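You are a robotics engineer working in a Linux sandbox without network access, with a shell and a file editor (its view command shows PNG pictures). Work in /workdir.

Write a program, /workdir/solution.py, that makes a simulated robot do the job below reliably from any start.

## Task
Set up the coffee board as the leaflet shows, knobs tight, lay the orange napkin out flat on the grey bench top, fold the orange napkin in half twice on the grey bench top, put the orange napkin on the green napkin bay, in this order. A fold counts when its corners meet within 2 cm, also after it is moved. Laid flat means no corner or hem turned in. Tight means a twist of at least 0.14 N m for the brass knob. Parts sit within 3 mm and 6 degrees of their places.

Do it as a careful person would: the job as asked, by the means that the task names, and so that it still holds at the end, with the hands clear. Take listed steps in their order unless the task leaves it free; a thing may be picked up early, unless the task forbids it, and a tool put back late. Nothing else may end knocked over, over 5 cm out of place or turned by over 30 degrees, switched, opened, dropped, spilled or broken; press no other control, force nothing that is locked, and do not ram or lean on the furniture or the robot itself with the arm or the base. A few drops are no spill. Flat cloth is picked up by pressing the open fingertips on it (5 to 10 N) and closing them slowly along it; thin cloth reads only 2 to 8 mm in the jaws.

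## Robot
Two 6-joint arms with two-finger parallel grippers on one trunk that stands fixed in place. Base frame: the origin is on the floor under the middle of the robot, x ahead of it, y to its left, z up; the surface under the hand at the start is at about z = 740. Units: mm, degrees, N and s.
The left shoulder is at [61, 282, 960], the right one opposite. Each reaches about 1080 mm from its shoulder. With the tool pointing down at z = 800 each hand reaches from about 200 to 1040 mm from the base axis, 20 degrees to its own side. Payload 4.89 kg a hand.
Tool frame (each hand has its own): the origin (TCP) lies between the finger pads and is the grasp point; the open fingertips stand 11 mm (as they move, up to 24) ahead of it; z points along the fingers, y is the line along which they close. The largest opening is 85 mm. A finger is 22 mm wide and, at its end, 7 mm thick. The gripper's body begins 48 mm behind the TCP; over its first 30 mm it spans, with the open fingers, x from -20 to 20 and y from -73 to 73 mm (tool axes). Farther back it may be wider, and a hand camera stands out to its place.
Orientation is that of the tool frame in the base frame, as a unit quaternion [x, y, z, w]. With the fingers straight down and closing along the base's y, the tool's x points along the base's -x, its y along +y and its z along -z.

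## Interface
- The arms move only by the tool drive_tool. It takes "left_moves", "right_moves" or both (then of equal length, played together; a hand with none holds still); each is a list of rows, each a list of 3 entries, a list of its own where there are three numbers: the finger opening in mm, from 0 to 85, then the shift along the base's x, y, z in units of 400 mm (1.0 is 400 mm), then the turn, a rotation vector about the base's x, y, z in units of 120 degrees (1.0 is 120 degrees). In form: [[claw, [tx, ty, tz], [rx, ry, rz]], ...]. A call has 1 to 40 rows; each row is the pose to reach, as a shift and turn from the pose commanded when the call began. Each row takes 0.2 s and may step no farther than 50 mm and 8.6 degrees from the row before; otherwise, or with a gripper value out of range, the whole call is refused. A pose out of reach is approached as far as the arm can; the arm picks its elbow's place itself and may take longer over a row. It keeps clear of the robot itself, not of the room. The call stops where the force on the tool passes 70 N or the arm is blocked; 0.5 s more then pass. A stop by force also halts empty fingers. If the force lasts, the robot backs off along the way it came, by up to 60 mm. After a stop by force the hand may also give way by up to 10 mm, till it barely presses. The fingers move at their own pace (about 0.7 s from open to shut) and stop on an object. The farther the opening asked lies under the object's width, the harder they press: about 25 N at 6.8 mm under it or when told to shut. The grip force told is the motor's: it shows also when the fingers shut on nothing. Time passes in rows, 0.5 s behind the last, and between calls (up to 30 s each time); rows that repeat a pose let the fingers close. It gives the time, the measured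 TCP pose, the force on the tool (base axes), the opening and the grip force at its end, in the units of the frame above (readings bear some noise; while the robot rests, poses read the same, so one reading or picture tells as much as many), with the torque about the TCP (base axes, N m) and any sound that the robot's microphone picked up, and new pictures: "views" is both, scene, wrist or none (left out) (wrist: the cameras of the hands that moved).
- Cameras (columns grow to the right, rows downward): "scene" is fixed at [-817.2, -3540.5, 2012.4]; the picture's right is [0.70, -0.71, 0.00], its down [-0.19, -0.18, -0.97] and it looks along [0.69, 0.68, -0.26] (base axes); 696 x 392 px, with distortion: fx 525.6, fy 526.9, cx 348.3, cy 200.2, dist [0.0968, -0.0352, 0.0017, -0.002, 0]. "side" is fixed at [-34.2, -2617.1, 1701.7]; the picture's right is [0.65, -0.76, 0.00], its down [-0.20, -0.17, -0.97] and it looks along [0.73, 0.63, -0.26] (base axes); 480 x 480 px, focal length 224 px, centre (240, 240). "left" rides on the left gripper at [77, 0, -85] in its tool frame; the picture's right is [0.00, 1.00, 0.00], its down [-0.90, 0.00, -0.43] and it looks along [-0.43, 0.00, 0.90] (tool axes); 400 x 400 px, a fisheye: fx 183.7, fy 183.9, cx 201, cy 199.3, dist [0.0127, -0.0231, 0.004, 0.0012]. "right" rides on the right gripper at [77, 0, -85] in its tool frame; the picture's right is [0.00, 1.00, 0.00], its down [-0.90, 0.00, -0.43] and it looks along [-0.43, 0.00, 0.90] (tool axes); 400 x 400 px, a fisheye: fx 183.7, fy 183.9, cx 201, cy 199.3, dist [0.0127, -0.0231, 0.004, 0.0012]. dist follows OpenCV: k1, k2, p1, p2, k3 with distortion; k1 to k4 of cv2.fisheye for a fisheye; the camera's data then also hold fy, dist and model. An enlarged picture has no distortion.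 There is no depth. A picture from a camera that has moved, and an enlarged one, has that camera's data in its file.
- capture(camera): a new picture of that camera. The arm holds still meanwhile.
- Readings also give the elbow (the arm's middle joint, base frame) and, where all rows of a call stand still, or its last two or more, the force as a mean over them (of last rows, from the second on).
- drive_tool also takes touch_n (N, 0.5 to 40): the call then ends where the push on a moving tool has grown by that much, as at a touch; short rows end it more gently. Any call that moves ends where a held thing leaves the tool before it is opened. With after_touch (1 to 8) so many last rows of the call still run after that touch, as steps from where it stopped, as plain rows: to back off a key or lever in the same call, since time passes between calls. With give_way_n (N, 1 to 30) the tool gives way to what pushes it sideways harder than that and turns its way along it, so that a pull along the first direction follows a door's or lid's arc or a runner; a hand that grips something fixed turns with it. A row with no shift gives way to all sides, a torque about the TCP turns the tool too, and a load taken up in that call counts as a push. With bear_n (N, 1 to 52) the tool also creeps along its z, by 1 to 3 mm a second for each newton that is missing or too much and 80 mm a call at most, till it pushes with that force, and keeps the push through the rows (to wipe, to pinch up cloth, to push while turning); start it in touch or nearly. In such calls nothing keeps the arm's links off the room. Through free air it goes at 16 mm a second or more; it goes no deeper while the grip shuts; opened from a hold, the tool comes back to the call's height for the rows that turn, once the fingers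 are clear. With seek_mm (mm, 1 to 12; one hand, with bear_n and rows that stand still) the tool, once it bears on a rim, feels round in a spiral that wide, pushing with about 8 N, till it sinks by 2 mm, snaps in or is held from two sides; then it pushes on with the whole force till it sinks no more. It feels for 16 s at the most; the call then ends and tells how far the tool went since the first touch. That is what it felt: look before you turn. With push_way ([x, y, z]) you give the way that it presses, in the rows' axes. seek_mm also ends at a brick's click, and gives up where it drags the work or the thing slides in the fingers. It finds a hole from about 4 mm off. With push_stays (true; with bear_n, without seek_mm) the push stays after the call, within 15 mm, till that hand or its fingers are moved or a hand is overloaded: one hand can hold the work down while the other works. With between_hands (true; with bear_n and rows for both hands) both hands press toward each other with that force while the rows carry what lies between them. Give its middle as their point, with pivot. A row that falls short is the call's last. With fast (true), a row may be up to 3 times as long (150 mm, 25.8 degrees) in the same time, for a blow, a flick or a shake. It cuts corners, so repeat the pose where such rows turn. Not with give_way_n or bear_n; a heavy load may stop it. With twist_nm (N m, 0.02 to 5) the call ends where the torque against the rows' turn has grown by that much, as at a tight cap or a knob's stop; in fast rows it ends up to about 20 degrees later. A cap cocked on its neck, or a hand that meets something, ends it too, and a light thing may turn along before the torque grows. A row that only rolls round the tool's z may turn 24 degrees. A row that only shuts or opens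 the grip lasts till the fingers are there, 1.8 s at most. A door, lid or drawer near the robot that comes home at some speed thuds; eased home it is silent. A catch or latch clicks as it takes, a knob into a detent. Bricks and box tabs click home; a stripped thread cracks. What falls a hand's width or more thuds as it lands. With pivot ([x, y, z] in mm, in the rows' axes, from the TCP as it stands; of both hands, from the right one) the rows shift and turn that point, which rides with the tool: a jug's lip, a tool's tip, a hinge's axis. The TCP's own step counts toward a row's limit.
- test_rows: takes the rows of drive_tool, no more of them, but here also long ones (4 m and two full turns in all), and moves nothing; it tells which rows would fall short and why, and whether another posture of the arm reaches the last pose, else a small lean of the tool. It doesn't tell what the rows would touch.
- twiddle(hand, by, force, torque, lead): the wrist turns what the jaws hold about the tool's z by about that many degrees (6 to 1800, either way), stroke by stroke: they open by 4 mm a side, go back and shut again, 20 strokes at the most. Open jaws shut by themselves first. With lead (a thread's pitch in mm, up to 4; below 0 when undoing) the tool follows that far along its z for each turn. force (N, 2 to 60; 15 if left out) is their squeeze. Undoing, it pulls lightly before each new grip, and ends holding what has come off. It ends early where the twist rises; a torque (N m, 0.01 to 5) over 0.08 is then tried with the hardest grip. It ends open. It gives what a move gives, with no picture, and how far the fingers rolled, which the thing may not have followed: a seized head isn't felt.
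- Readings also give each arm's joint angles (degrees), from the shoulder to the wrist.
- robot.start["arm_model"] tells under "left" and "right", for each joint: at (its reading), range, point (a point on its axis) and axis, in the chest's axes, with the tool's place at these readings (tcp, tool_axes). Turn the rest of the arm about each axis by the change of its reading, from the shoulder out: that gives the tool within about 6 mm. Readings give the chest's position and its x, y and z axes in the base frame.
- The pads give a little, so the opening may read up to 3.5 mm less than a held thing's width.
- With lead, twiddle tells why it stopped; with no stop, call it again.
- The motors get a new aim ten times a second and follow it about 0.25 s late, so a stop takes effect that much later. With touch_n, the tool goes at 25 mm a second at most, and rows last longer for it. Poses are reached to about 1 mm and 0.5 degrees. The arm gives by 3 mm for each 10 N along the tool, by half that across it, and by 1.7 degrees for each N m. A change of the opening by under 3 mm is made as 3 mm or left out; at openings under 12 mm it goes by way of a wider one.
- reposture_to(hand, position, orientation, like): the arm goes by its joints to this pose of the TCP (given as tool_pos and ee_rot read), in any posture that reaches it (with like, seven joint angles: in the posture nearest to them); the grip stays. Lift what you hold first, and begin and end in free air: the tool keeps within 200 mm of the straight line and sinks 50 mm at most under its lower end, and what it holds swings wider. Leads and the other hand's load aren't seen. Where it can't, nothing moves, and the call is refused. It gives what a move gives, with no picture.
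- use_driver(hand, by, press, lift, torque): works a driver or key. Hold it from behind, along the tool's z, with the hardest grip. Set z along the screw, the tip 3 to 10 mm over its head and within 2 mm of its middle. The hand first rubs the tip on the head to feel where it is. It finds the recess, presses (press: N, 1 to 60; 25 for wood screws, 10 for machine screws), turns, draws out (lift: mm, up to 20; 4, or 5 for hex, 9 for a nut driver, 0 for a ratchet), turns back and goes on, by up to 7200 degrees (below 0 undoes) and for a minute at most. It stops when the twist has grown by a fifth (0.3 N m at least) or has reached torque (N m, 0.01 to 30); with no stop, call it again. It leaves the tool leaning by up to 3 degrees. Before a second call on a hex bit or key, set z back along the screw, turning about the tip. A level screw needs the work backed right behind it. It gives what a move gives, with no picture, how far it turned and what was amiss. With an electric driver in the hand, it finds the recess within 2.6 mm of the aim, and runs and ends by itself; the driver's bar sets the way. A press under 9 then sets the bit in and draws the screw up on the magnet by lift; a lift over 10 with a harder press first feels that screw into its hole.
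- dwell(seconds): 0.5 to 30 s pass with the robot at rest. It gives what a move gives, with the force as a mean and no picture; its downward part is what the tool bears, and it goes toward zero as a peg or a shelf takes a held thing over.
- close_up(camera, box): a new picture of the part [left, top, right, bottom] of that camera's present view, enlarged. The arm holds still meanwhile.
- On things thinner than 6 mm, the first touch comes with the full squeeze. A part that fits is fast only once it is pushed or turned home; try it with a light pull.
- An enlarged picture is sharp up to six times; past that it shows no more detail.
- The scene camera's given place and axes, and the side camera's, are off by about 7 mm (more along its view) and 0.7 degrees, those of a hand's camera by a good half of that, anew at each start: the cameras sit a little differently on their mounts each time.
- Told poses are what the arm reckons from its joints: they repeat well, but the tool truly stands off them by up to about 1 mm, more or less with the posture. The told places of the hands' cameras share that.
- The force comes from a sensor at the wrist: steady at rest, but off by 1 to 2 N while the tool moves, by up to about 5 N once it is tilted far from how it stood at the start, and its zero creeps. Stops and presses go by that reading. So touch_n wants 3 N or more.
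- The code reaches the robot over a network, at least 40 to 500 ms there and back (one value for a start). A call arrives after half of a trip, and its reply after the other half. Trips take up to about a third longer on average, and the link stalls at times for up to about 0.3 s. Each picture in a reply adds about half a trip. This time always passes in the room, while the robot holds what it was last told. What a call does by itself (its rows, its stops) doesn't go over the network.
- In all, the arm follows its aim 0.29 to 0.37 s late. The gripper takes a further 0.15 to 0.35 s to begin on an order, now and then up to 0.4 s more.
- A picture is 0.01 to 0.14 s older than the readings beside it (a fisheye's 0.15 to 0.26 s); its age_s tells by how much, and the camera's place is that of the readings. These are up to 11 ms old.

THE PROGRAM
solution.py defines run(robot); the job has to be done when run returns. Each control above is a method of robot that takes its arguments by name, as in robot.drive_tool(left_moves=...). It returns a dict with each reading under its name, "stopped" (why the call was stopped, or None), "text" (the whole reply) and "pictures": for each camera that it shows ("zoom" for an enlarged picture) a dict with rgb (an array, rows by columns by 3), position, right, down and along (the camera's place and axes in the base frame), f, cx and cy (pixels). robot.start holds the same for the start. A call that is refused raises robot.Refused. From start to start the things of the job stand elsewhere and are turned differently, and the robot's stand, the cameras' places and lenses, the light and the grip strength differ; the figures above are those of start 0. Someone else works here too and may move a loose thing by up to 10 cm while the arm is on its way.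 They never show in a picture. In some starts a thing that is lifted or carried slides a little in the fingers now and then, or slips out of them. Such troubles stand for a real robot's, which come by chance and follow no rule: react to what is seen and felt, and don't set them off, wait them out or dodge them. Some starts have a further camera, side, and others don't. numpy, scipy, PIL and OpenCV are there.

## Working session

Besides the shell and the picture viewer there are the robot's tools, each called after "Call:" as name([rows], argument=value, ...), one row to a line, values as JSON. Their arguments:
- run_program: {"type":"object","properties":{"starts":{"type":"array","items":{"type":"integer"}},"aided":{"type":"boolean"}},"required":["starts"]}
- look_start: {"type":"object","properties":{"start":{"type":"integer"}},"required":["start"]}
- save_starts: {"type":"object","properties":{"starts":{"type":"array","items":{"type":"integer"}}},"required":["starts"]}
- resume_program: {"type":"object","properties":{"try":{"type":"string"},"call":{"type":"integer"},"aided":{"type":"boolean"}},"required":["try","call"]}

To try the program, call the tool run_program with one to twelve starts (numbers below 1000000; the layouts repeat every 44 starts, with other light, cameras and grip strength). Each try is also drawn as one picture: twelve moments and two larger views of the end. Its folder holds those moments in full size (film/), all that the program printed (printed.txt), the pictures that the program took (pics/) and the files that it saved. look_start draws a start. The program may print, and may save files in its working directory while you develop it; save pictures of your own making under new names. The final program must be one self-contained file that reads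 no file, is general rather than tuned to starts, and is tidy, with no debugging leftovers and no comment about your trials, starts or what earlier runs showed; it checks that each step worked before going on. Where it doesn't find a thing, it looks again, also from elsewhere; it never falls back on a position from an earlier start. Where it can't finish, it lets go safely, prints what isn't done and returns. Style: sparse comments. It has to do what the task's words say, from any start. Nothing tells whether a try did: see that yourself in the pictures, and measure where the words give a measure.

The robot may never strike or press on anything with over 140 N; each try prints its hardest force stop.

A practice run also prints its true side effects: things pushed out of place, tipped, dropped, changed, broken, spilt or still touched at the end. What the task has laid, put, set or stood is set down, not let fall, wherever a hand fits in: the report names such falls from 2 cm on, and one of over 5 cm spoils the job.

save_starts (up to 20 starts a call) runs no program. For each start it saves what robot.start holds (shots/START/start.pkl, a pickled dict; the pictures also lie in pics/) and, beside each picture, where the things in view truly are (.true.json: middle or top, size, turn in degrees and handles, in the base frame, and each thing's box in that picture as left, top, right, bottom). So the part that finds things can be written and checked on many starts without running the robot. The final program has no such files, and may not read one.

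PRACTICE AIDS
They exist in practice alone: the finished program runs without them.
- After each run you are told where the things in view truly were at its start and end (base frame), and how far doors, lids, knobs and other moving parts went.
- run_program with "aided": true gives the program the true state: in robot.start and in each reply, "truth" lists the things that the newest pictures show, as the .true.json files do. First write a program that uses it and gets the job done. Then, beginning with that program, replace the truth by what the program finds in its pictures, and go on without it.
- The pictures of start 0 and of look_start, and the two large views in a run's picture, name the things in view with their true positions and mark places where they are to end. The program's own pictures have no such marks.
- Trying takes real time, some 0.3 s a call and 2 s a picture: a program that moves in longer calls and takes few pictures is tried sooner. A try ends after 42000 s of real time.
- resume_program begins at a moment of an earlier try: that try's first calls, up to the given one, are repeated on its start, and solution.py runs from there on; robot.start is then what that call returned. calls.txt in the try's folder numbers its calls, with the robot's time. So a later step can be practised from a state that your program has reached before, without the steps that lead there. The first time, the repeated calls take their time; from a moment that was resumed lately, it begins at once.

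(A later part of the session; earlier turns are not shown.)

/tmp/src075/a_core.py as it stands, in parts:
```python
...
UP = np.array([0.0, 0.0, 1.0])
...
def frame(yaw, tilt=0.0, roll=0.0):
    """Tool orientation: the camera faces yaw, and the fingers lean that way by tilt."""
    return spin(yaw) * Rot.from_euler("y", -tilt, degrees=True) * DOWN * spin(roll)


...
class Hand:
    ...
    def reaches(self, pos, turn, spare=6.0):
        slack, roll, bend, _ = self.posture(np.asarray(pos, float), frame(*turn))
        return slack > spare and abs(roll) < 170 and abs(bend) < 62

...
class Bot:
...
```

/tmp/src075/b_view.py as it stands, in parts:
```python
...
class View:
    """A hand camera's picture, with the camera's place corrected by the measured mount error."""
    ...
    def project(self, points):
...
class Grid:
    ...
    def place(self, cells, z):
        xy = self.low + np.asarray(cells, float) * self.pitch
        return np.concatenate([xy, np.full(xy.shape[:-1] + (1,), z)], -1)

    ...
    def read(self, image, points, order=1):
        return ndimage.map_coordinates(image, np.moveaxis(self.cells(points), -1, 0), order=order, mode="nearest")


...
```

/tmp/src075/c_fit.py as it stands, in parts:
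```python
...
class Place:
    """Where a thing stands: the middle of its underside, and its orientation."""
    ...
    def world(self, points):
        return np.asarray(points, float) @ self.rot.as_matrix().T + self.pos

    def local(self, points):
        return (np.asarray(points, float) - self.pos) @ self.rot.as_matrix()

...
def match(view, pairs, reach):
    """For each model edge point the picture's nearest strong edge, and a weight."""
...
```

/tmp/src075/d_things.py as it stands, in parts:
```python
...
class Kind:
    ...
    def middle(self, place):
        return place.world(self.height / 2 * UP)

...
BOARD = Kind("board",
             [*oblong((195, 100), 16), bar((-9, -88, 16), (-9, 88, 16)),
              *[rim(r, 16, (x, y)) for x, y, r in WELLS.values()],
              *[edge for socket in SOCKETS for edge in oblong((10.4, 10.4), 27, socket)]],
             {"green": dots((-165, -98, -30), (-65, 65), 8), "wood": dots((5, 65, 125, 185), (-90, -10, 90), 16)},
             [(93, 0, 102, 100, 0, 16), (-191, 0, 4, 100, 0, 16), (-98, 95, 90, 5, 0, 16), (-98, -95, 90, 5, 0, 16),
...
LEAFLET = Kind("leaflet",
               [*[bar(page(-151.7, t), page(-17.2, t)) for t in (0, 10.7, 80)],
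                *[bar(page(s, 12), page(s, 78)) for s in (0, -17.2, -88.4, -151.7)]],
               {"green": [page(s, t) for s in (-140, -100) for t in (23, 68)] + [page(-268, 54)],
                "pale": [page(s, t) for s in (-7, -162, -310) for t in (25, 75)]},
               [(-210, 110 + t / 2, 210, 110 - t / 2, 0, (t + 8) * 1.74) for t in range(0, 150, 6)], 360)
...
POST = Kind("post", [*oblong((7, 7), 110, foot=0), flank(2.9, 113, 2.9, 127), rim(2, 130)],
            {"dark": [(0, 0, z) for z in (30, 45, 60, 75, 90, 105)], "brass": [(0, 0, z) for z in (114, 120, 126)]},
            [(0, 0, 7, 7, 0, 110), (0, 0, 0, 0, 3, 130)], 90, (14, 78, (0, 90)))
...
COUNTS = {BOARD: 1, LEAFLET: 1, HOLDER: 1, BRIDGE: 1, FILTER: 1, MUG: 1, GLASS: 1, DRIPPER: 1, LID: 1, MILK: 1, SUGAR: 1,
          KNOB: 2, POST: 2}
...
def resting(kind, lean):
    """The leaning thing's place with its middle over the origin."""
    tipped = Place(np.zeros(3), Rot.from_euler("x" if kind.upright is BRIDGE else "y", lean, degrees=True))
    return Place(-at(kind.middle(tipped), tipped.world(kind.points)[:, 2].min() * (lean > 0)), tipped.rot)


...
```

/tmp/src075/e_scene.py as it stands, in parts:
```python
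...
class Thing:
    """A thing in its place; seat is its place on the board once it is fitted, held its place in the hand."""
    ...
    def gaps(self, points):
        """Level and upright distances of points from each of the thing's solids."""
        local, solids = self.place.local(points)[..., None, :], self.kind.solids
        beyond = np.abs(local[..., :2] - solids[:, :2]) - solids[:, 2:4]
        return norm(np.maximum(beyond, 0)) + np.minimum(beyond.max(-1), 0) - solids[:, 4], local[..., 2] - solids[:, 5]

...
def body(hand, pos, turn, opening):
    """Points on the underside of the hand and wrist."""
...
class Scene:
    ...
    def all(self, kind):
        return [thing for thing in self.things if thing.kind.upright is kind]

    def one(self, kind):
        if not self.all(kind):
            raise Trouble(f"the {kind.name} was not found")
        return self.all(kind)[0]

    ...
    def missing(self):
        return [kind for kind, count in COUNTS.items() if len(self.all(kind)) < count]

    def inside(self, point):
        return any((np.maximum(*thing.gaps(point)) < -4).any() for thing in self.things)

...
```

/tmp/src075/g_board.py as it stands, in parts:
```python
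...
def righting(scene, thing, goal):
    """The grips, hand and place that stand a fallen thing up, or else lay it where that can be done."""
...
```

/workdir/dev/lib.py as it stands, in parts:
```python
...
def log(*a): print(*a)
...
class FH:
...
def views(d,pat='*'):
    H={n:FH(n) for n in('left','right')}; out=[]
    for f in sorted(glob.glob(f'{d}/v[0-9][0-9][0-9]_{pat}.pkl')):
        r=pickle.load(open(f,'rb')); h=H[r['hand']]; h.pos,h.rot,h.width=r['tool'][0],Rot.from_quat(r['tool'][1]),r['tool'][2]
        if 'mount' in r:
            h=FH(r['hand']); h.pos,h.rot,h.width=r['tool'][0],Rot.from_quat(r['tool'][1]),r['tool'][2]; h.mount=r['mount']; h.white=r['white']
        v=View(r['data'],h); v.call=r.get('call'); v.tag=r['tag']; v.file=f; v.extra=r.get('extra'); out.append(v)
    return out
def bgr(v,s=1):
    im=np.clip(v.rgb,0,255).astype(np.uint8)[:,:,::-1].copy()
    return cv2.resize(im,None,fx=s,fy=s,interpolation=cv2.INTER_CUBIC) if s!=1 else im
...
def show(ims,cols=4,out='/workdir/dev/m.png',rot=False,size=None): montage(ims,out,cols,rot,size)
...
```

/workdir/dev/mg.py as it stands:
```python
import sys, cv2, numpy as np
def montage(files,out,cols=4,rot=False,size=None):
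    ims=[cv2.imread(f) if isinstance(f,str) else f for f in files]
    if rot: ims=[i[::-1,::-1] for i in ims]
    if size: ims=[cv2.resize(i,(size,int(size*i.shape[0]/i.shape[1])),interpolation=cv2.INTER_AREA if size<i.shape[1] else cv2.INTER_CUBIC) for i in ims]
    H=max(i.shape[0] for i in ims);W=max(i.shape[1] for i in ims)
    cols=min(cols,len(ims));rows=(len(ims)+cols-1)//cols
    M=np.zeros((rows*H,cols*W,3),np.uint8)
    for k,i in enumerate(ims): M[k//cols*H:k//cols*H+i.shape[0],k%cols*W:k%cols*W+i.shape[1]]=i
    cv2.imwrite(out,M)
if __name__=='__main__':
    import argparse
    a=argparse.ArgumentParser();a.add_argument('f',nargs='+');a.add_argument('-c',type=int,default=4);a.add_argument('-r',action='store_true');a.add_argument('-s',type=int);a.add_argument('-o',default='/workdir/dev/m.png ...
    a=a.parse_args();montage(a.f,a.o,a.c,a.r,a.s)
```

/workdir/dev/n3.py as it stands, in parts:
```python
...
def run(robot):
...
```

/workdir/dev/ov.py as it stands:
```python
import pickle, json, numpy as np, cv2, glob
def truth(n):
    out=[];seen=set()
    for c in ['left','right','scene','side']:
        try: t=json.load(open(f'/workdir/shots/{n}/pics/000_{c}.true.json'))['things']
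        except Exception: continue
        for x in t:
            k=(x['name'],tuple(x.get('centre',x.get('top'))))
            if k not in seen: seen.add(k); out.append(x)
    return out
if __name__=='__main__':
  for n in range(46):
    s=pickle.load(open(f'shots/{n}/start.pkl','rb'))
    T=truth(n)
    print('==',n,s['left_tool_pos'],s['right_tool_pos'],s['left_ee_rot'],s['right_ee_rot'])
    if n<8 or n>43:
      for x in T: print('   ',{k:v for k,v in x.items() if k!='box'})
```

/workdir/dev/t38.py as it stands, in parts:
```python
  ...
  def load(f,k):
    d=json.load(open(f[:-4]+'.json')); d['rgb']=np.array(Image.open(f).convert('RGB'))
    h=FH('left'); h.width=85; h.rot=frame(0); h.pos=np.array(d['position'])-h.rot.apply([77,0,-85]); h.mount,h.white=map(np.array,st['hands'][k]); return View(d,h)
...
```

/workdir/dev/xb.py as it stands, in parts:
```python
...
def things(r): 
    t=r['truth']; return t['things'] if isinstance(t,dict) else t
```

```bash
cd /workdir && grep -E "found|calibrated|check (leaflet|post holder|bridge)" runs/077_start139/log.txt runs/075_start123/log.txt | cut -c1-230; cat > dev/t42.py <<'E'
exec(open('/workdir/dev/lib.py').read())
import ast
class R: pass
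def scene_from_log(run,upto='route'):
    n=int(run.split('start')[1]); r=R(); r.start=pickle.load(open(f'/workdir/shots/{n%44}/start.pkl','rb')); b=Bot(r); sc=Scene(b); K={k.name:k for k in COUNTS}
    for l in open(f'/workdir/runs/{run}/log.txt'):
        if l.startswith(upto): break
        m=re.match(r'   check (.*?) \[(.*?)\] (\S+) (\S+) (\S+)',l)
        if m and float(m[4])>(.4 if m[1]=='leaflet' else .61) and K[m[1]] in sc.missing(): sc.things.append(Thing(K[m[1]],Place(np.array(m[2].split(),float),float(m[3]))))
        m=re.match(r'calibrated \w+ \[.*?\] \[(.*?)\] (\S+)',l)
        if m: sc.one(BOARD).place=Place(np.array(m[1].split(),float),float(m[2]))
    sc.fronts=[min((421,471,521),key=lambda f:abs(sc.one(BOARD).place.pos[0]-284-f))]
    return sc
def lying(kind,middle,lean,head):
    p=Place(np.zeros(3),head)*resting(kind,lean); return Place(p.pos+np.array(middle)-kind.middle(p),p.rot)
def showplan(p): print('  plan',p and (np.round(p[0]),np.round(p[1]),p[2].name,p[3].pos.round(),round(p[3].lean)))
E
cat > /tmp/a.py <<'E'
exec(open('/workdir/dev/t42.py').read())
sc=scene_from_log('077_start139'); print([(t.kind.name,t.place.pos.round().tolist()) for t in sc.things])
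t=sc.all(POST)[0]; t.place=lying(POST,(804,410,762),88,38)
B=sc.one(BOARD).place; print(B.local(t.place.world([[0,0,0],[0,0,93],[0,0,130]])), B.local(sc.one(LEAFLET).place.world([[-420,0,0],[0,0,0]])))
showplan(righting(sc,t,B*Place((35,48,8))))
h=sc.bot.left
for d in (15,35,55,75,93):
  for yaw in (38,218):
    for tilt in (0,-20,20,40):
        pos=t.place.world(d*UP)-frame(yaw,tilt).apply(18*UP); pts=body(h,pos,(yaw,tilt),28)
        print(d,yaw,tilt,h.reaches(pos,(yaw,tilt)),[(o.kind.name,round(float(np.maximum(o.gaps(pts)[0],4*o.gaps(pts)[1]).min()))) for o in sc.things if o.kind in(BOARD,LEAFLET)],end=' | ')
    print()
E
python3 /tmp/a.py
```

```text
runs/077_start139/log.txt:   check leaflet [914.77  99.36 740.  ] -80.0 0.72 1.0
runs/077_start139/log.txt:calibrated left [-2.33 -1.73 -2.4   0.2   0.02  0.39] [715.97 450.03 740.  ] -91.45 [0.99 0.96 1.   0.95 0.94 0.94]
runs/077_start139/log.txt:   check bridge [758.   123.13 740.  ] 103.8 0.85 1.0
runs/077_start139/log.txt:calibrated right [-1.44  0.93 -1.64  0.01 -0.01 -0.06] [715.85 449.59 740.  ] -91.46 [0.97 0.94 0.96 0.95 0.97 0.95]
runs/077_start139/log.txt:   check post holder [815.18 -39.52 740.  ] 92.0 0.93 0.5
runs/077_start139/log.txt:   check post holder [815.41 -38.83 740.  ] 91.7 0.79 0.91
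runs/077_start139/log.txt: found post [803.72 409.53 762.47] 88 38 [([803.0, 408.0, 763.0], 90), ([816.0, -67.0, 811.0], 0)]
runs/075_start123/log.txt:   check leaflet [ 836.84 -115.54  740.  ] -92.9 0.71 0.94
runs/075_start123/log.txt:calibrated left [ 1.91  0.25  8.62 -0.26 -0.25 -0.01] [721.67 313.87 740.  ] -91.23 [0.94 0.94 0.98 0.93 0.95 0.95]
runs/075_start123/log.txt:   check bridge [785.06  22.8  740.  ] 88.2 0.88 1.0
runs/075_start123/log.txt:calibrated right [-2.   -0.25 -2.29 -0.19  0.14  0.33] [721.51 314.24 740.  ] -90.96 [0.97 0.97 0.98 0.95 0.98]
runs/075_start123/log.txt:   check post holder [ 667.93 -187.62  740.  ] 84.6 0.31 0.54
runs/075_start123/log.txt:   check post holder [ 671.27 -167.74  740.  ] 88.7 0.37 0.33
runs/075_start123/log.txt:   check post holder [ 670.59 -189.87  740.  ] 88.8 0.77 0.83
runs/075_start123/log.txt:   check post holder [ 670.73 -189.48  740.  ] 88.8 0.8 0.83
runs/075_start123/log.txt: found post [766.93  45.11 756.41] 90 10 [([768.0, 46.0, 757.0], 90), ([671.0, -216.0, 811.0], 0)]
[('board', [716.0, 450.0, 740.0]), ('leaflet', [915.0, 99.0, 740.0]), ('bridge', [758.0, 123.0, 740.0]), ('filter', [525.0, 484.0, 740.0]), ('mug', [540.0, 596.0, 740.0]), ('glass', [551.0, 269.0, 740.0]), ('dripper', [477.0, 369.0, 740.0]), ('lid', [502.0, 732.0, 740.0]), ('sugar pot', [652.0, 735.0, 740.0]), ('milk pot', [561.0, 197.0, 740.0]), ('post holder', [815.0, -40.0, 740.0]), ('knob', [757.0, -44.0, 740.0]), ('knob', [819.0, -279.0, 740.0]), ('post', [816.0, -68.0, 746.0]), ('post', [814.0, -12.0, 746.0])]
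[[ 78.62  38.98  19.73]
 [ 19.55 110.73  22.98]
 [ -3.95 139.28  24.27]] [[-66.58 124.33   0.  ]
 [345.05 207.78   0.  ]]
  plan None
15 38 0 True [('board', -8), ('leaflet', 77)] | 15 38 -20 True [('board', -21), ('leaflet', 57)] | 15 38 20 True [('board', -21), ('leaflet', 77)] | 15 38 40 True [('board', -30), ('leaflet', 78)] | 
15 218 0 True [('board', -8), ('leaflet', 74)] | 15 218 -20 True [('board', -21), ('leaflet', 77)] | 15 218 20 True [('board', -21), ('leaflet', 24)] | 15 218 40 True [('board', -30), ('leaflet', -12)] | 
35 38 0 True [('board', -10), ('leaflet', 59)] | 35 38 -20 True [('board', -19), ('leaflet', 43)] | 35 38 20 True [('board', -19), ('leaflet', 60)] | 35 38 40 True [('board', -28), ('leaflet', 61)] | 
35 218 0 True [('board', -10), ('leaflet', 59)] | 35 218 -20 True [('board', -19), ('leaflet', 60)] | 35 218 20 True [('board', -19), ('leaflet', 12)] | 35 218 40 True [('board', -28), ('leaflet', -30)] | 
55 38 0 True [('board', -3), ('leaflet', 42)] | 55 38 -20 True [('board', -16), ('leaflet', 28)] | 55 38 20 True [('board', -16), ('leaflet', 43)] | 55 38 40 True [('board', -25), ('leaflet', 43)] | 
55 218 0 True [('board', -3), ('leaflet', 42)] | 55 218 -20 True [('board', -16), ('leaflet', 43)] | 55 218 20 True [('board', -16), ('leaflet', -5)] | 55 218 40 True [('board', -25), ('leaflet', -40)] | 
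75 38 0 True [('board', 0), ('leaflet', 27)] | 75 38 -20 True [('board', -10), ('leaflet', 10)] | 75 38 20 True [('board', -13), ('leaflet', 25)] | 75 38 40 True [('board', -20), ('leaflet', 31)] | 
75 218 0 True [('board', 0), ('leaflet', 27)] | 75 218 -20 True [('board', -13), ('leaflet', 25)] | 75 218 20 True [('board', -10), ('leaflet', -17)] | 75 218 40 True [('board', -13), ('leaflet', -43)] | 
93 38 0 True [('board', 3), ('leaflet', 11)] | 93 38 -20 True [('board', 4), ('leaflet', 0)] | 93 38 20 True [('board', -9), ('leaflet', 15)] | 93 38 40 True [('board', -6), ('leaflet', 16)] | 
93 218 0 True [('board', 3), ('leaflet', 11)] | 93 218 -20 True [('board', -9), ('leaflet', 15)] | 93 218 20 True [('board', 4), ('leaflet', -32)] | 93 218 40 False [('board', 0), ('leaflet', -40)] | 
```

```bash
cd /workdir && awk '/found milk/{f=1} f' runs/077_start145/log.txt | cut -c1-200 | head -34; grep -n "w=" runs/077_start145/trace.txt | grep STOP | tail -12 | cut -c1-260
```

```text
 found milk pot [519.28  74.24 761.17] 90 166 [([520.0, 74.0, 761.0], 90)]
route milk pot right [-14.43  51.59] [-15.46 -38.  ] relay [550.  20. 740.] 0
   lying [ 0.54 -0.29 -0.34] 0.87
 seen milk pot [546.45  67.1  760.63] moved [ 0.54 -0.29 -0.34] [err [26.5, -6.9, 26.6] yaw 89.4 truetilt 90]
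 gripped milk pot 56.3 [ 0.25 -0.63 12.17] [-0.8 -0.9 -0.9] 0.0
route milk pot right [165.38 -51.76] [59.54 38.  ] relay [550.  20. 740.] 0
   lying [ 0.89 -0.05  0.25] 0.75
 seen milk pot [547.34  67.04 760.88] moved [ 0.89 -0.05  0.25] [err [27.3, -7.0, 26.9] yaw 89.5 truetilt 90]
 gripped milk pot 56.3 [-0.41 -0.23 12.24] [-0.3 -1.  -0.5] 0.1
route milk pot right [-14.51  52.16] [-15.46 -38.  ] relay [550.  20. 740.] 0
   lying [-0.99  0.43 -0.03] 0.42
 seen milk pot [546.35  67.47 760.86] moved [-0.99  0.43 -0.03] [err [26.4, -2.5, 24.9] yaw -89.4 truetilt 90]
 gripped milk pot 56.3 [-0.25  0.31  9.99] [-0.3 -0.7 -1. ] 0.1
route milk pot right [165.58 -52.11] [59.54 38.  ] relay [550.  20. 740.] 0
   lying [ 1.16  0.88 -0.  ] 0.35
refind milk pot
   check milk pot [406.16  64.34 740.  ] 0.0 0.16 0.62
   check milk pot [400.66  20.53 740.  ] 0.0 0.15 0.79
   stray [518.  75. 761.]
   stray [449.  54. 761.]
   stray [ 683. -123.  765.]
   stray [725. 300. 775.]
   stray [593. 240. 775.]
   poses [518.  75. 761.] [(0.34, 3, 87), (0.77, 87, 165)] flipped 0.76 colour 0.87
   poses [518.  71. 760.] [(0.31, 9, -175), (0.78, 89, 165)] flipped 0.63 colour 0.87
 found milk pot [518.83  70.57 760.48] 89 165 [([520.0, 70.0, 761.0], 90)]
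route milk pot right [164.74 -51.23] [59.54 38.  ] relay [550.  20. 740.] 0
   lying [ 0.83 -0.4   0.35] 0.68
 seen milk pot [546.19  62.93 760.46] moved [ 0.83 -0.4   0.35] [err [26.2, -7.1, 24.5] yaw 89.8 truetilt 90]
 gripped milk pot 56.3 [ 0.02  0.08 12.07] [-0.2 -1.2 -1.1] 0.1
route milk pot right [-0.23 52.02] [-15.46 -38.  ] relay [550.  20. 740.] 0
   lying [-0.31 -0.12 -0.16] 0.86
 seen milk pot [545.88  62.82 760.31] moved [-0.31 -0.12 -0.16] [err [25.9, -7.2, 24.3] yaw 89.8 truetilt 90]
 gripped milk pot 56.3 [-0.06  0.42 11.74] [ 0.  -0.9 -1.6] 0.1
396:396 t=989.4 rt=1031 drive_tool {'touch_n': 5.0} right [497.0, 79.4, 779.6] w=56.3 F=[-0.8, -0.9, -0.9] STOP:stopped in row 7 (right hand): the force on the tool changed by as much as was asked; the commanded pose now lies on the row's line, as far along as
403:403 t=1008.4 rt=1049 drive_tool {'touch_n': 5.0} right [497.2, 79.7, 779.6] w=56.3 F=[-0.3, -1.0, -0.5] STOP:stopped in row 7 (right hand): the force on the tool changed by as much as was asked; the commanded pose now lies on the row's line, as far along a
410:410 t=1027.2 rt=1067 drive_tool {'touch_n': 5.0} right [496.3, 80.6, 777.3] w=56.3 F=[-0.3, -0.7, -1.0] STOP:stopped in row 7 (right hand): the force on the tool changed by as much as was asked; the commanded pose now lies on the row's line, as far along a
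434:434 t=1091.5 rt=1128 drive_tool {'touch_n': 5.0} right [496.7, 76.5, 779.2] w=56.3 F=[-0.2, -1.2, -1.1] STOP:stopped in row 7 (right hand): the force on the tool changed by as much as was asked; the commanded pose now lies on the row's line, as far along a
441:441 t=1109.9 rt=1144 drive_tool {'touch_n': 5.0} right [495.9, 74.5, 778.8] w=56.3 F=[0.0, -0.9, -1.6] STOP:stopped in row 7 (right hand): the force on the tool changed by as much as was asked; the commanded pose now lies on the row's line, as far along as
447:447 t=1123.4 rt=1158 drive_tool {'touch_n': 5.0} right [498.8, 77.3, 780.0] w=56.3 F=[-0.4, -0.8, -1.6] STOP:stopped in row 7 (right hand): the force on the tool changed by as much as was asked; the commanded pose now lies on the row's line, as far along a
454:454 t=1142.6 rt=1176 drive_tool {'touch_n': 5.0} right [500.4, 73.5, 781.9] w=56.3 F=[-0.3, -0.4, -1.4] STOP:stopped in row 6 (right hand): the force on the tool changed by as much as was asked; the commanded pose now lies on the row's line, as far along a
460:460 t=1155.2 rt=1188 drive_tool {'touch_n': 5.0} right [502.8, 77.1, 781.7] w=56.3 F=[-0.4, -0.8, -1.7] STOP:stopped in row 6 (right hand): the force on the tool changed by as much as was asked; the commanded pose now lies on the row's line, as far along a
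475:475 t=1189.6 rt=1219 drive_tool {'touch_n': 3.5} left [550.2, 4.5, 771.1] w=40.9 F=[1.6, -1.3, 0.2] STOP:stopped in row 6 (left hand): the force on the tool changed by as much as was asked; the commanded pose now lies on the row's line, as far along as the
490:490 t=1224.4 rt=1254 drive_tool {'touch_n': 3.5} left [546.1, 13.0, 790.5] w=41.2 F=[0.2, -2.1, 0.6] STOP:stopped in row 5 (left hand): the force on the tool changed by as much as was asked; the commanded pose now lies on the row's line, as far along as th
504:504 t=1251.2 rt=1278 drive_tool {'touch_n': 3.5} left [664.3, 126.7, 798.8] w=41.5 F=[1.0, -1.8, 0.6] STOP:stopped in row 20 (left hand): the force on the tool changed by as much as was asked; the commanded pose now lies on the row's line, as far along as 
522:522 t=1279.0 rt=1304 drive_tool {'touch_n': 3.5} left [663.7, 64.5, 806.1] w=41.2 F=[0.7, -2.1, 0.6] STOP:stopped in row 19 (left hand): the force on the tool changed by as much as was asked; the commanded pose now lies on the row's line, as far along as t
```

```bash
cd /workdir && ls runs/077_start145/film runs/077_start145/pics | tail -22 | tr '\n' ' '; awk '/found milk/{f=1} f' runs/077_start145/log.txt | grep -E "route|gripped|down" | tail -14| cut -c1-200; sed -n '396p' runs/077_start145/trace.txt | cut -c200-900; python3 - <<'E'
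exec(open('/workdir/dev/lib.py').read())
V=views('runs/077_start145','lying')[-9:-6]+views('runs/077_start145','strays')[-1:]
show([bgr(v) for v in V],4,size=380)
E
```

```text
563_zoom.json 563_zoom.png 565_zoom.json 565_zoom.png 567_zoom.json 567_zoom.png 573_zoom.json 573_zoom.png 574_zoom.json 574_zoom.png 580_zoom.json 580_zoom.png 581_zoom.json 581_zoom.png 583_zoom.json 583_zoom.png 589_zoom.json 589_zoom.png 590_zoom.json 590_zoom.png 591_zoom.json 591_zoom.png  gripped milk pot 40.9 [-0.    0.13 -0.06] [ 1.  -1.7  0. ] 28.4
 down milk pot [ 0.26  0.05 -0.21] [ 1.6 -1.3  0.2] [err [-0.7, 26.5, 24.8] yaw 89.9 truetilt 90]
route milk pot left [-90.16 -38.09] [59.54 52.  ] relay [550.  20. 740.] 0
 gripped milk pot 41.2 [-0.19 -0.55 -0.19] [-1.  -0.7  0.3] 35.2
 down milk pot [-0.09 -0.3  -0.06] [ 0.2 -2.1  0.6] [err [-1.1, -0.3, -0.1] yaw 66.5 truetilt 0]
route milk pot left [-12.53   0.  ] [44.54  0.  ]  [664.5  127.04 748.  ] 0
 gripped milk pot 41.5 [ 0.31 -0.31  0.14] [ 1.1 -2.3  0.1] 35.3
 down milk pot [ 0.19 -0.17 -0.04] [ 1.  -1.8  0.6] [err [0.1, 0.2, -0.0] yaw 66.3 truetilt 0]
route glass left [0. 0.] [59.54  0.  ]  [664.01  65.04 748.  ] 0
route glass left [0. 0.] [59.54  0.  ]  [664.01  65.04 748.  ] 0
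 gripped glass 41.2 [ 0.25  0.32 -0.26] [ 1.1 -2.   0. ] 34.9
 down glass [-0.31 -0.04  0.13] [ 0.7 -2.1  0.6] [err [-0.6, 0.6, 0.1] yaw -29.6 truetilt 0]
route lid left [0. 0.] [-75.46   0.  ]  [665.02 191.04 781.7 ] 0
 gripped lid 13.6 [-0.27  0.21  0.29] [ 1.  -2.2  0.4] 25.4
ommanded pose now lies on the row's line, as far along as the tool got ['head pan, tilt: [3.3, 47.5]', "stopped in row 7 (right hand): the force on the tool changed by as much as was asked; the commanded pose now lies on the row's line, as far along as the tool got"]
```

View /workdir/dev/m.png

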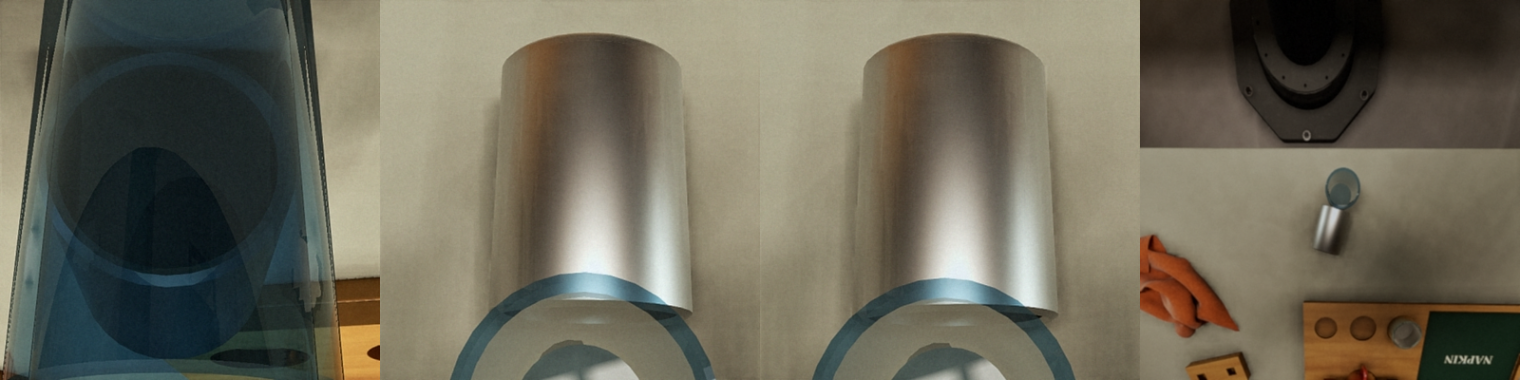

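```bash
cd /workdir && cat runs/079_start145/log.txt | cut -c1-250; cat runs/076_start145/printed.txt; awk 'NR>60' runs/076_start145/calls.txt | cut -c1-110 | grep -n -iE "left the|capture|close_up" | tail -42 | cut -d: -f2 | awk '{printf "%s %s %s %s| ", $1,$2,$3,$4}'; ls runs/0[67]*/v*_first.pkl | wc -l; cat dev/pz.py
```

```text
left [767.6  65.7 900.3] (np.float64(84.7100476838104), np.float64(38.50042226234041), np.float64(-179.62512398016463)) 13.9 [-1.8 -0.1  0.9]
   {'name': 'stand post', 'centre': [768.0, 72.0, 844.0], 'size': [14.0, 14.0, 130.0], 'yaw': -96.0, 'tilt': 179, 'foot_top_z': [779.0, 909.0]}
right [ 430.4 -469.8 1010.4] (np.float64(63.60683564580203), np.float64(0.25623293553192766), np.float64(63.26306200004199)) 85.3 [-0.2  0.2 -0.4]
   {'name': 'stand post', 'centre': [768.0, 72.0, 844.0], 'size': [14.0, 14.0, 130.0], 'yaw': -96.0, 'tilt': 179, 'foot_top_z': [779.0, 909.0]}
Not done: setting up the coffee board, laying the napkin flat, folding it twice and putting it on its bay (there is no bare spot for the post).
61 91.0 s close_up| 67 103.1 s close_up| 68 103.3 s close_up| 125 192.0 s close_up| 126 192.1 s close_up| 129 200.1 s close_up| 137 215.4 s close_up| 139 219.2 s close_up| 141 224.9 s close_up| 144 234.1 s close_up| 147 242.4 s close_up| 150 250.7 s capture| 151 251.2 s close_up| 152 251.3 s close_up| 153 251.5 s close_up| 154 251.6 s close_up| 155 251.8 s close_up| 156 252.0 s capture| 157 252.1 s close_up| 158 257.6 s close_up| 160 263.3 s close_up| 163 270.1 s close_up| 166 279.7 s close_up| 172 287.4 s close_up| 179 305.8 s close_up| 180 306.0 s close_up| 230 378.1 s close_up| 231 378.4 s capture| 234 381.9 s close_up| 236 384.4 s close_up| 237 384.6 s capture| 240 388.2 s close_up| 242 391.1 s close_up| 243 391.3 s capture| 246 394.9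 s close_up| 248 397.4 s close_up| 249 397.6 s capture| 252 401.1 s close_up| 558
import sys,glob,cv2,numpy as np
from scipy import ndimage
S=int(sys.argv[1]); n=int(sys.argv[2]); I=[]
for spec in sys.argv[3:]:
  d,ks=spec.split(':')
  A=sorted(int(f.split('/')[-1].split('_')[0]) for f in glob.glob(f'runs/{d}/pics/*_zoom.png'))
  if '-' in ks:
    a,b,*st=map(int,ks.split('-')); K=[k for k in A if a<=k<=b and k+1 in A and k-1 not in A][::st[0] if st else 1]
  else: K=[min(A,key=lambda a:abs(a-int(k))) for k in ks.split(',')]
  for k in K:
    im=cv2.imread(glob.glob(f'runs/{d}/pics/{k:03d}_zoom.png')[0]); f=im.astype(float)
    m=(f[...,2]>1.45*f[...,1])&(f[...,2]>110)&(f[...,1]>1.2*f[...,0]); L,c=ndimage.label(ndimage.binary_opening(m,iterations=3))
    if c:
        y,x=np.nonzero(L==np.bincount(L[L>0]).argmax()); r=max(np.ptp(y),np.ptp(x))*.58; cy,cx=(y.max()+y.min())/2,(x.max()+x.min())/2
    else: r=im.shape[0]/2; cy=cx=r
    s=S/2/r; o=cv2.warpAffine(im,np.array([[s,0,S/2-s*cx],[0,s,S/2-s*cy]]),(S,S),flags=cv2.INTER_CUBIC); cv2.putText(o,str(k),(2,14),0,.5,(255,0,0),1); I.append(o)
while len(I)%n: I.append(I[0]*0)
cv2.imwrite('dev/m.png',np.vstack([np.hstack(I[k:k+n]) for k in range(0,len(I),n)]))
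```

```bash
cd /workdir && cat >> dev/lib.py <<'E'
def picview(run,k,mount=np.zeros(6),white=None,width=85.,name='left'):
    f=glob.glob(f'/workdir/runs/{run}/pics/{k:03d}_*.png')[0]; d=json.load(open(f[:-4]+'.json')); d['rgb']=cv2.imread(f)[:,:,::-1]
    h=FH(name); h.mount=np.array(mount,float); h.white=white if white is not None else np.array([200,190,170.]); h.width=width
    h.pos,h.rot=np.array(d['position'])+[0,0,2000],Rot.identity(); v=View(d,h); v.shows=lambda p:v.inside(v.project(p),4); return v
E
python3 - <<'E'
exec(open('/workdir/dev/lib.py').read())
import time
sets=[]
for d in sorted(glob.glob('runs/0[67]*')):
    if not glob.glob(d+'/v*_end.pkl'): continue
    V=sorted(views(d,'first')+views(d,'end'),key=lambda v:v.file); cur=None
    for v in V:
        if v.extra is None or len(v.extra)<3 or v.extra[2]!='post': continue
        if v.tag=='first': cur=[v]; sets.append(cur)
        else: cur.append(v)
sets=[s for s in sets if len(s)>1]
print([(s[0].file[5:22],len(s)) for s in sets])
v0=[v for v in views('runs/077_start145','cal')]; M={}
for v in views('runs/077_start145','scan'): M[v.hand.name]=(v.hand.mount,v.hand.white)
print(M)
sets.append([picview('076_start145',k,*M['left']) for k in (157,160,163)])
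ims=[]
for s in sets:
    ims+=[bgr(v) for v in s[:3]]
show(ims,6,size=260)
E
```

```text
[('061_start29/v165_', 3), ('061_start34/v109_', 3), ('061_start36/v122_', 3), ('061_start37/v093_', 3), ('062_start83/v043_', 3), ('062_start83/v046_', 3), ('062_start83/v049_', 3), ('062_start83/v052_', 3), ('062_start83/v055_', 3), ('062_start83/v067_', 3), ('062_start83/v070_', 3), ('062_start83/v076_', 2), ('062_start83/v078_', 2), ('065_start101/v056', 3), ('065_start101/v059', 3), ('065_start101/v063', 3), ('065_start107/v079', 3), ('065_start110/v055', 3), ('065_start110/v061', 3), ('065_start110/v064', 3), ('065_start112/v049', 3), ('065_start112/v052', 3), ('065_start112/v056', 3), ('065_start112/v059', 3), ('065_start112/v062', 3), ('073_start123/v074', 3), ('075_start123/v047', 3), ('077_start139/v048', 3)]
{'left': (array([-1.05, -2.95, -3.23,  0.03, -0.26, -0.13]), array([171.03, 164.43, 139.91], dtype=float32)), 'right': (array([-0.36,  3.32, -3.56, -0.2 ,  0.28,  0.17]), array([198.35, 194.32, 170.75], dtype=float32))}Traceback (most recent call last):
  File "<stdin>", line 16, in <module>
  File "<string>", line 87, in picview
IndexError: list index out of range
```

View /workdir/dev/m.png

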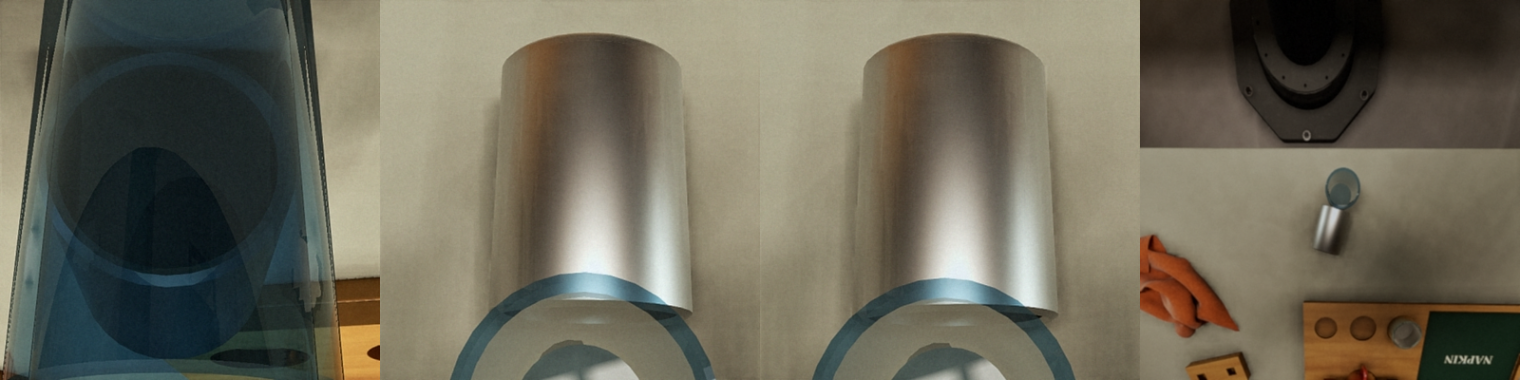

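```bash
cd /workdir && ls runs/076_start145/pics/*.png | sed 's/.*\///' | tr '\n' ' ' | cut -c1-1500; python3 - <<'E'
import json,glob,numpy as np
for f in sorted(glob.glob('/workdir/runs/076_start145/pics/*.json'))[-32:-10]:
    d=json.load(open(f)); print(f[-14:],np.round(d['position']),end=' ')
E
```

```text
000_left.png 000_right.png 000_scene.png 000_side.png 005_left.png 006_zoom.png 007_zoom.png 009_zoom.png 012_zoom.png 014_zoom.png 018_zoom.png 021_zoom.png 024_zoom.png 027_left.png 028_zoom.png 029_zoom.png 030_zoom.png 031_zoom.png 032_zoom.png 033_zoom.png 034_zoom.png 035_zoom.png 036_zoom.png 039_left.png 040_zoom.png 041_zoom.png 045_zoom.png 047_zoom.png 050_zoom.png 054_zoom.png 057_zoom.png 059_right.png 060_zoom.png 061_zoom.png 062_zoom.png 063_zoom.png 064_zoom.png 065_zoom.png 066_zoom.png 069_right.png 070_zoom.png 074_zoom.png 082_zoom.png 083_zoom.png 150_zoom.png 151_zoom.png 155_zoom.png 164_zoom.png 166_zoom.png 169_zoom.png 172_zoom.png 176_zoom.png 179_left.png 180_zoom.png 181_zoom.png 183_zoom.png 184_zoom.png 185_zoom.png 186_left.png 187_zoom.png 188_zoom.png 190_zoom.png 194_zoom.png 197_zoom.png 204_zoom.png 212_zoom.png 213_zoom.png 267_zoom.png 268_left.png 271_zoom.png 273_zoom.png 274_left.png 277_zoom.png 280_zoom.png 281_left.png 284_zoom.png 286_zoom.png 287_left.png 290_zoom.png 
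/164_zoom.json [ 690.   74. 1070.] /166_zoom.json [ 753.   -4. 1032.] /169_zoom.json [ 756.  149. 1032.] /172_zoom.json [ 692.   72. 1019.] /176_zoom.json [ 659. -129. 1150.] /179_left.json [ 739.   71. 1150.] /180_zoom.json [ 739.   72. 1150.] /181_zoom.json [ 739.   72. 1150.] /183_zoom.json [ 739.   72. 1150.] /184_zoom.json [ 739.   72. 1150.] /185_zoom.json [ 739.   72. 1150.] /186_left.json [ 739.   72. 1150.] /187_zoom.json [ 739.   72. 1150.] /188_zoom.json [ 739.   72. 1150.] /190_zoom.json [753. 228. 945.] /194_zoom.json [778. -65. 944.] /197_zoom.json [731.  39. 974.] /204_zoom.json [728.  45. 970.] /212_zoom.json [ 768.   73. 1014.] /213_zoom.json [ 768.   73. 1014.] /267_zoom.json [590. -38. 995.] /268_left.json [590. -38. 995.] 
```

```bash
cd /workdir && cat > dev/t43.py <<'E'
exec(open('/workdir/dev/lib.py').read())
import time
def sets_of(name,runs):
  sets=[]
  for d in runs:
    d='runs/'+d; V=sorted(views(d,'first')+views(d,'end'),key=lambda v:v.file); cur=None
    for v in V:
        if v.extra is None or len(v.extra)<3 or v.extra[2]!=name: continue
        if v.tag=='first': cur=[v]; sets.append(cur)
        else: cur.append(v)
  return [s for s in sets if len(s)>1]
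def placeof(v): return Place(v.extra[0],Rot.from_quat(v.extra[1]))
E
python3 - <<'E'
exec(open('/workdir/dev/t43.py').read())
M=([-1.05, -2.95, -3.23,  0.03, -0.26, -0.13],np.array([171.03, 164.43, 139.91]))
show([bgr(picview('076_start145',k,*M)) for k in (151,155,164,179,187,188,190,194,197,204)],5,size=300)
E
```

```text
(no output)
```

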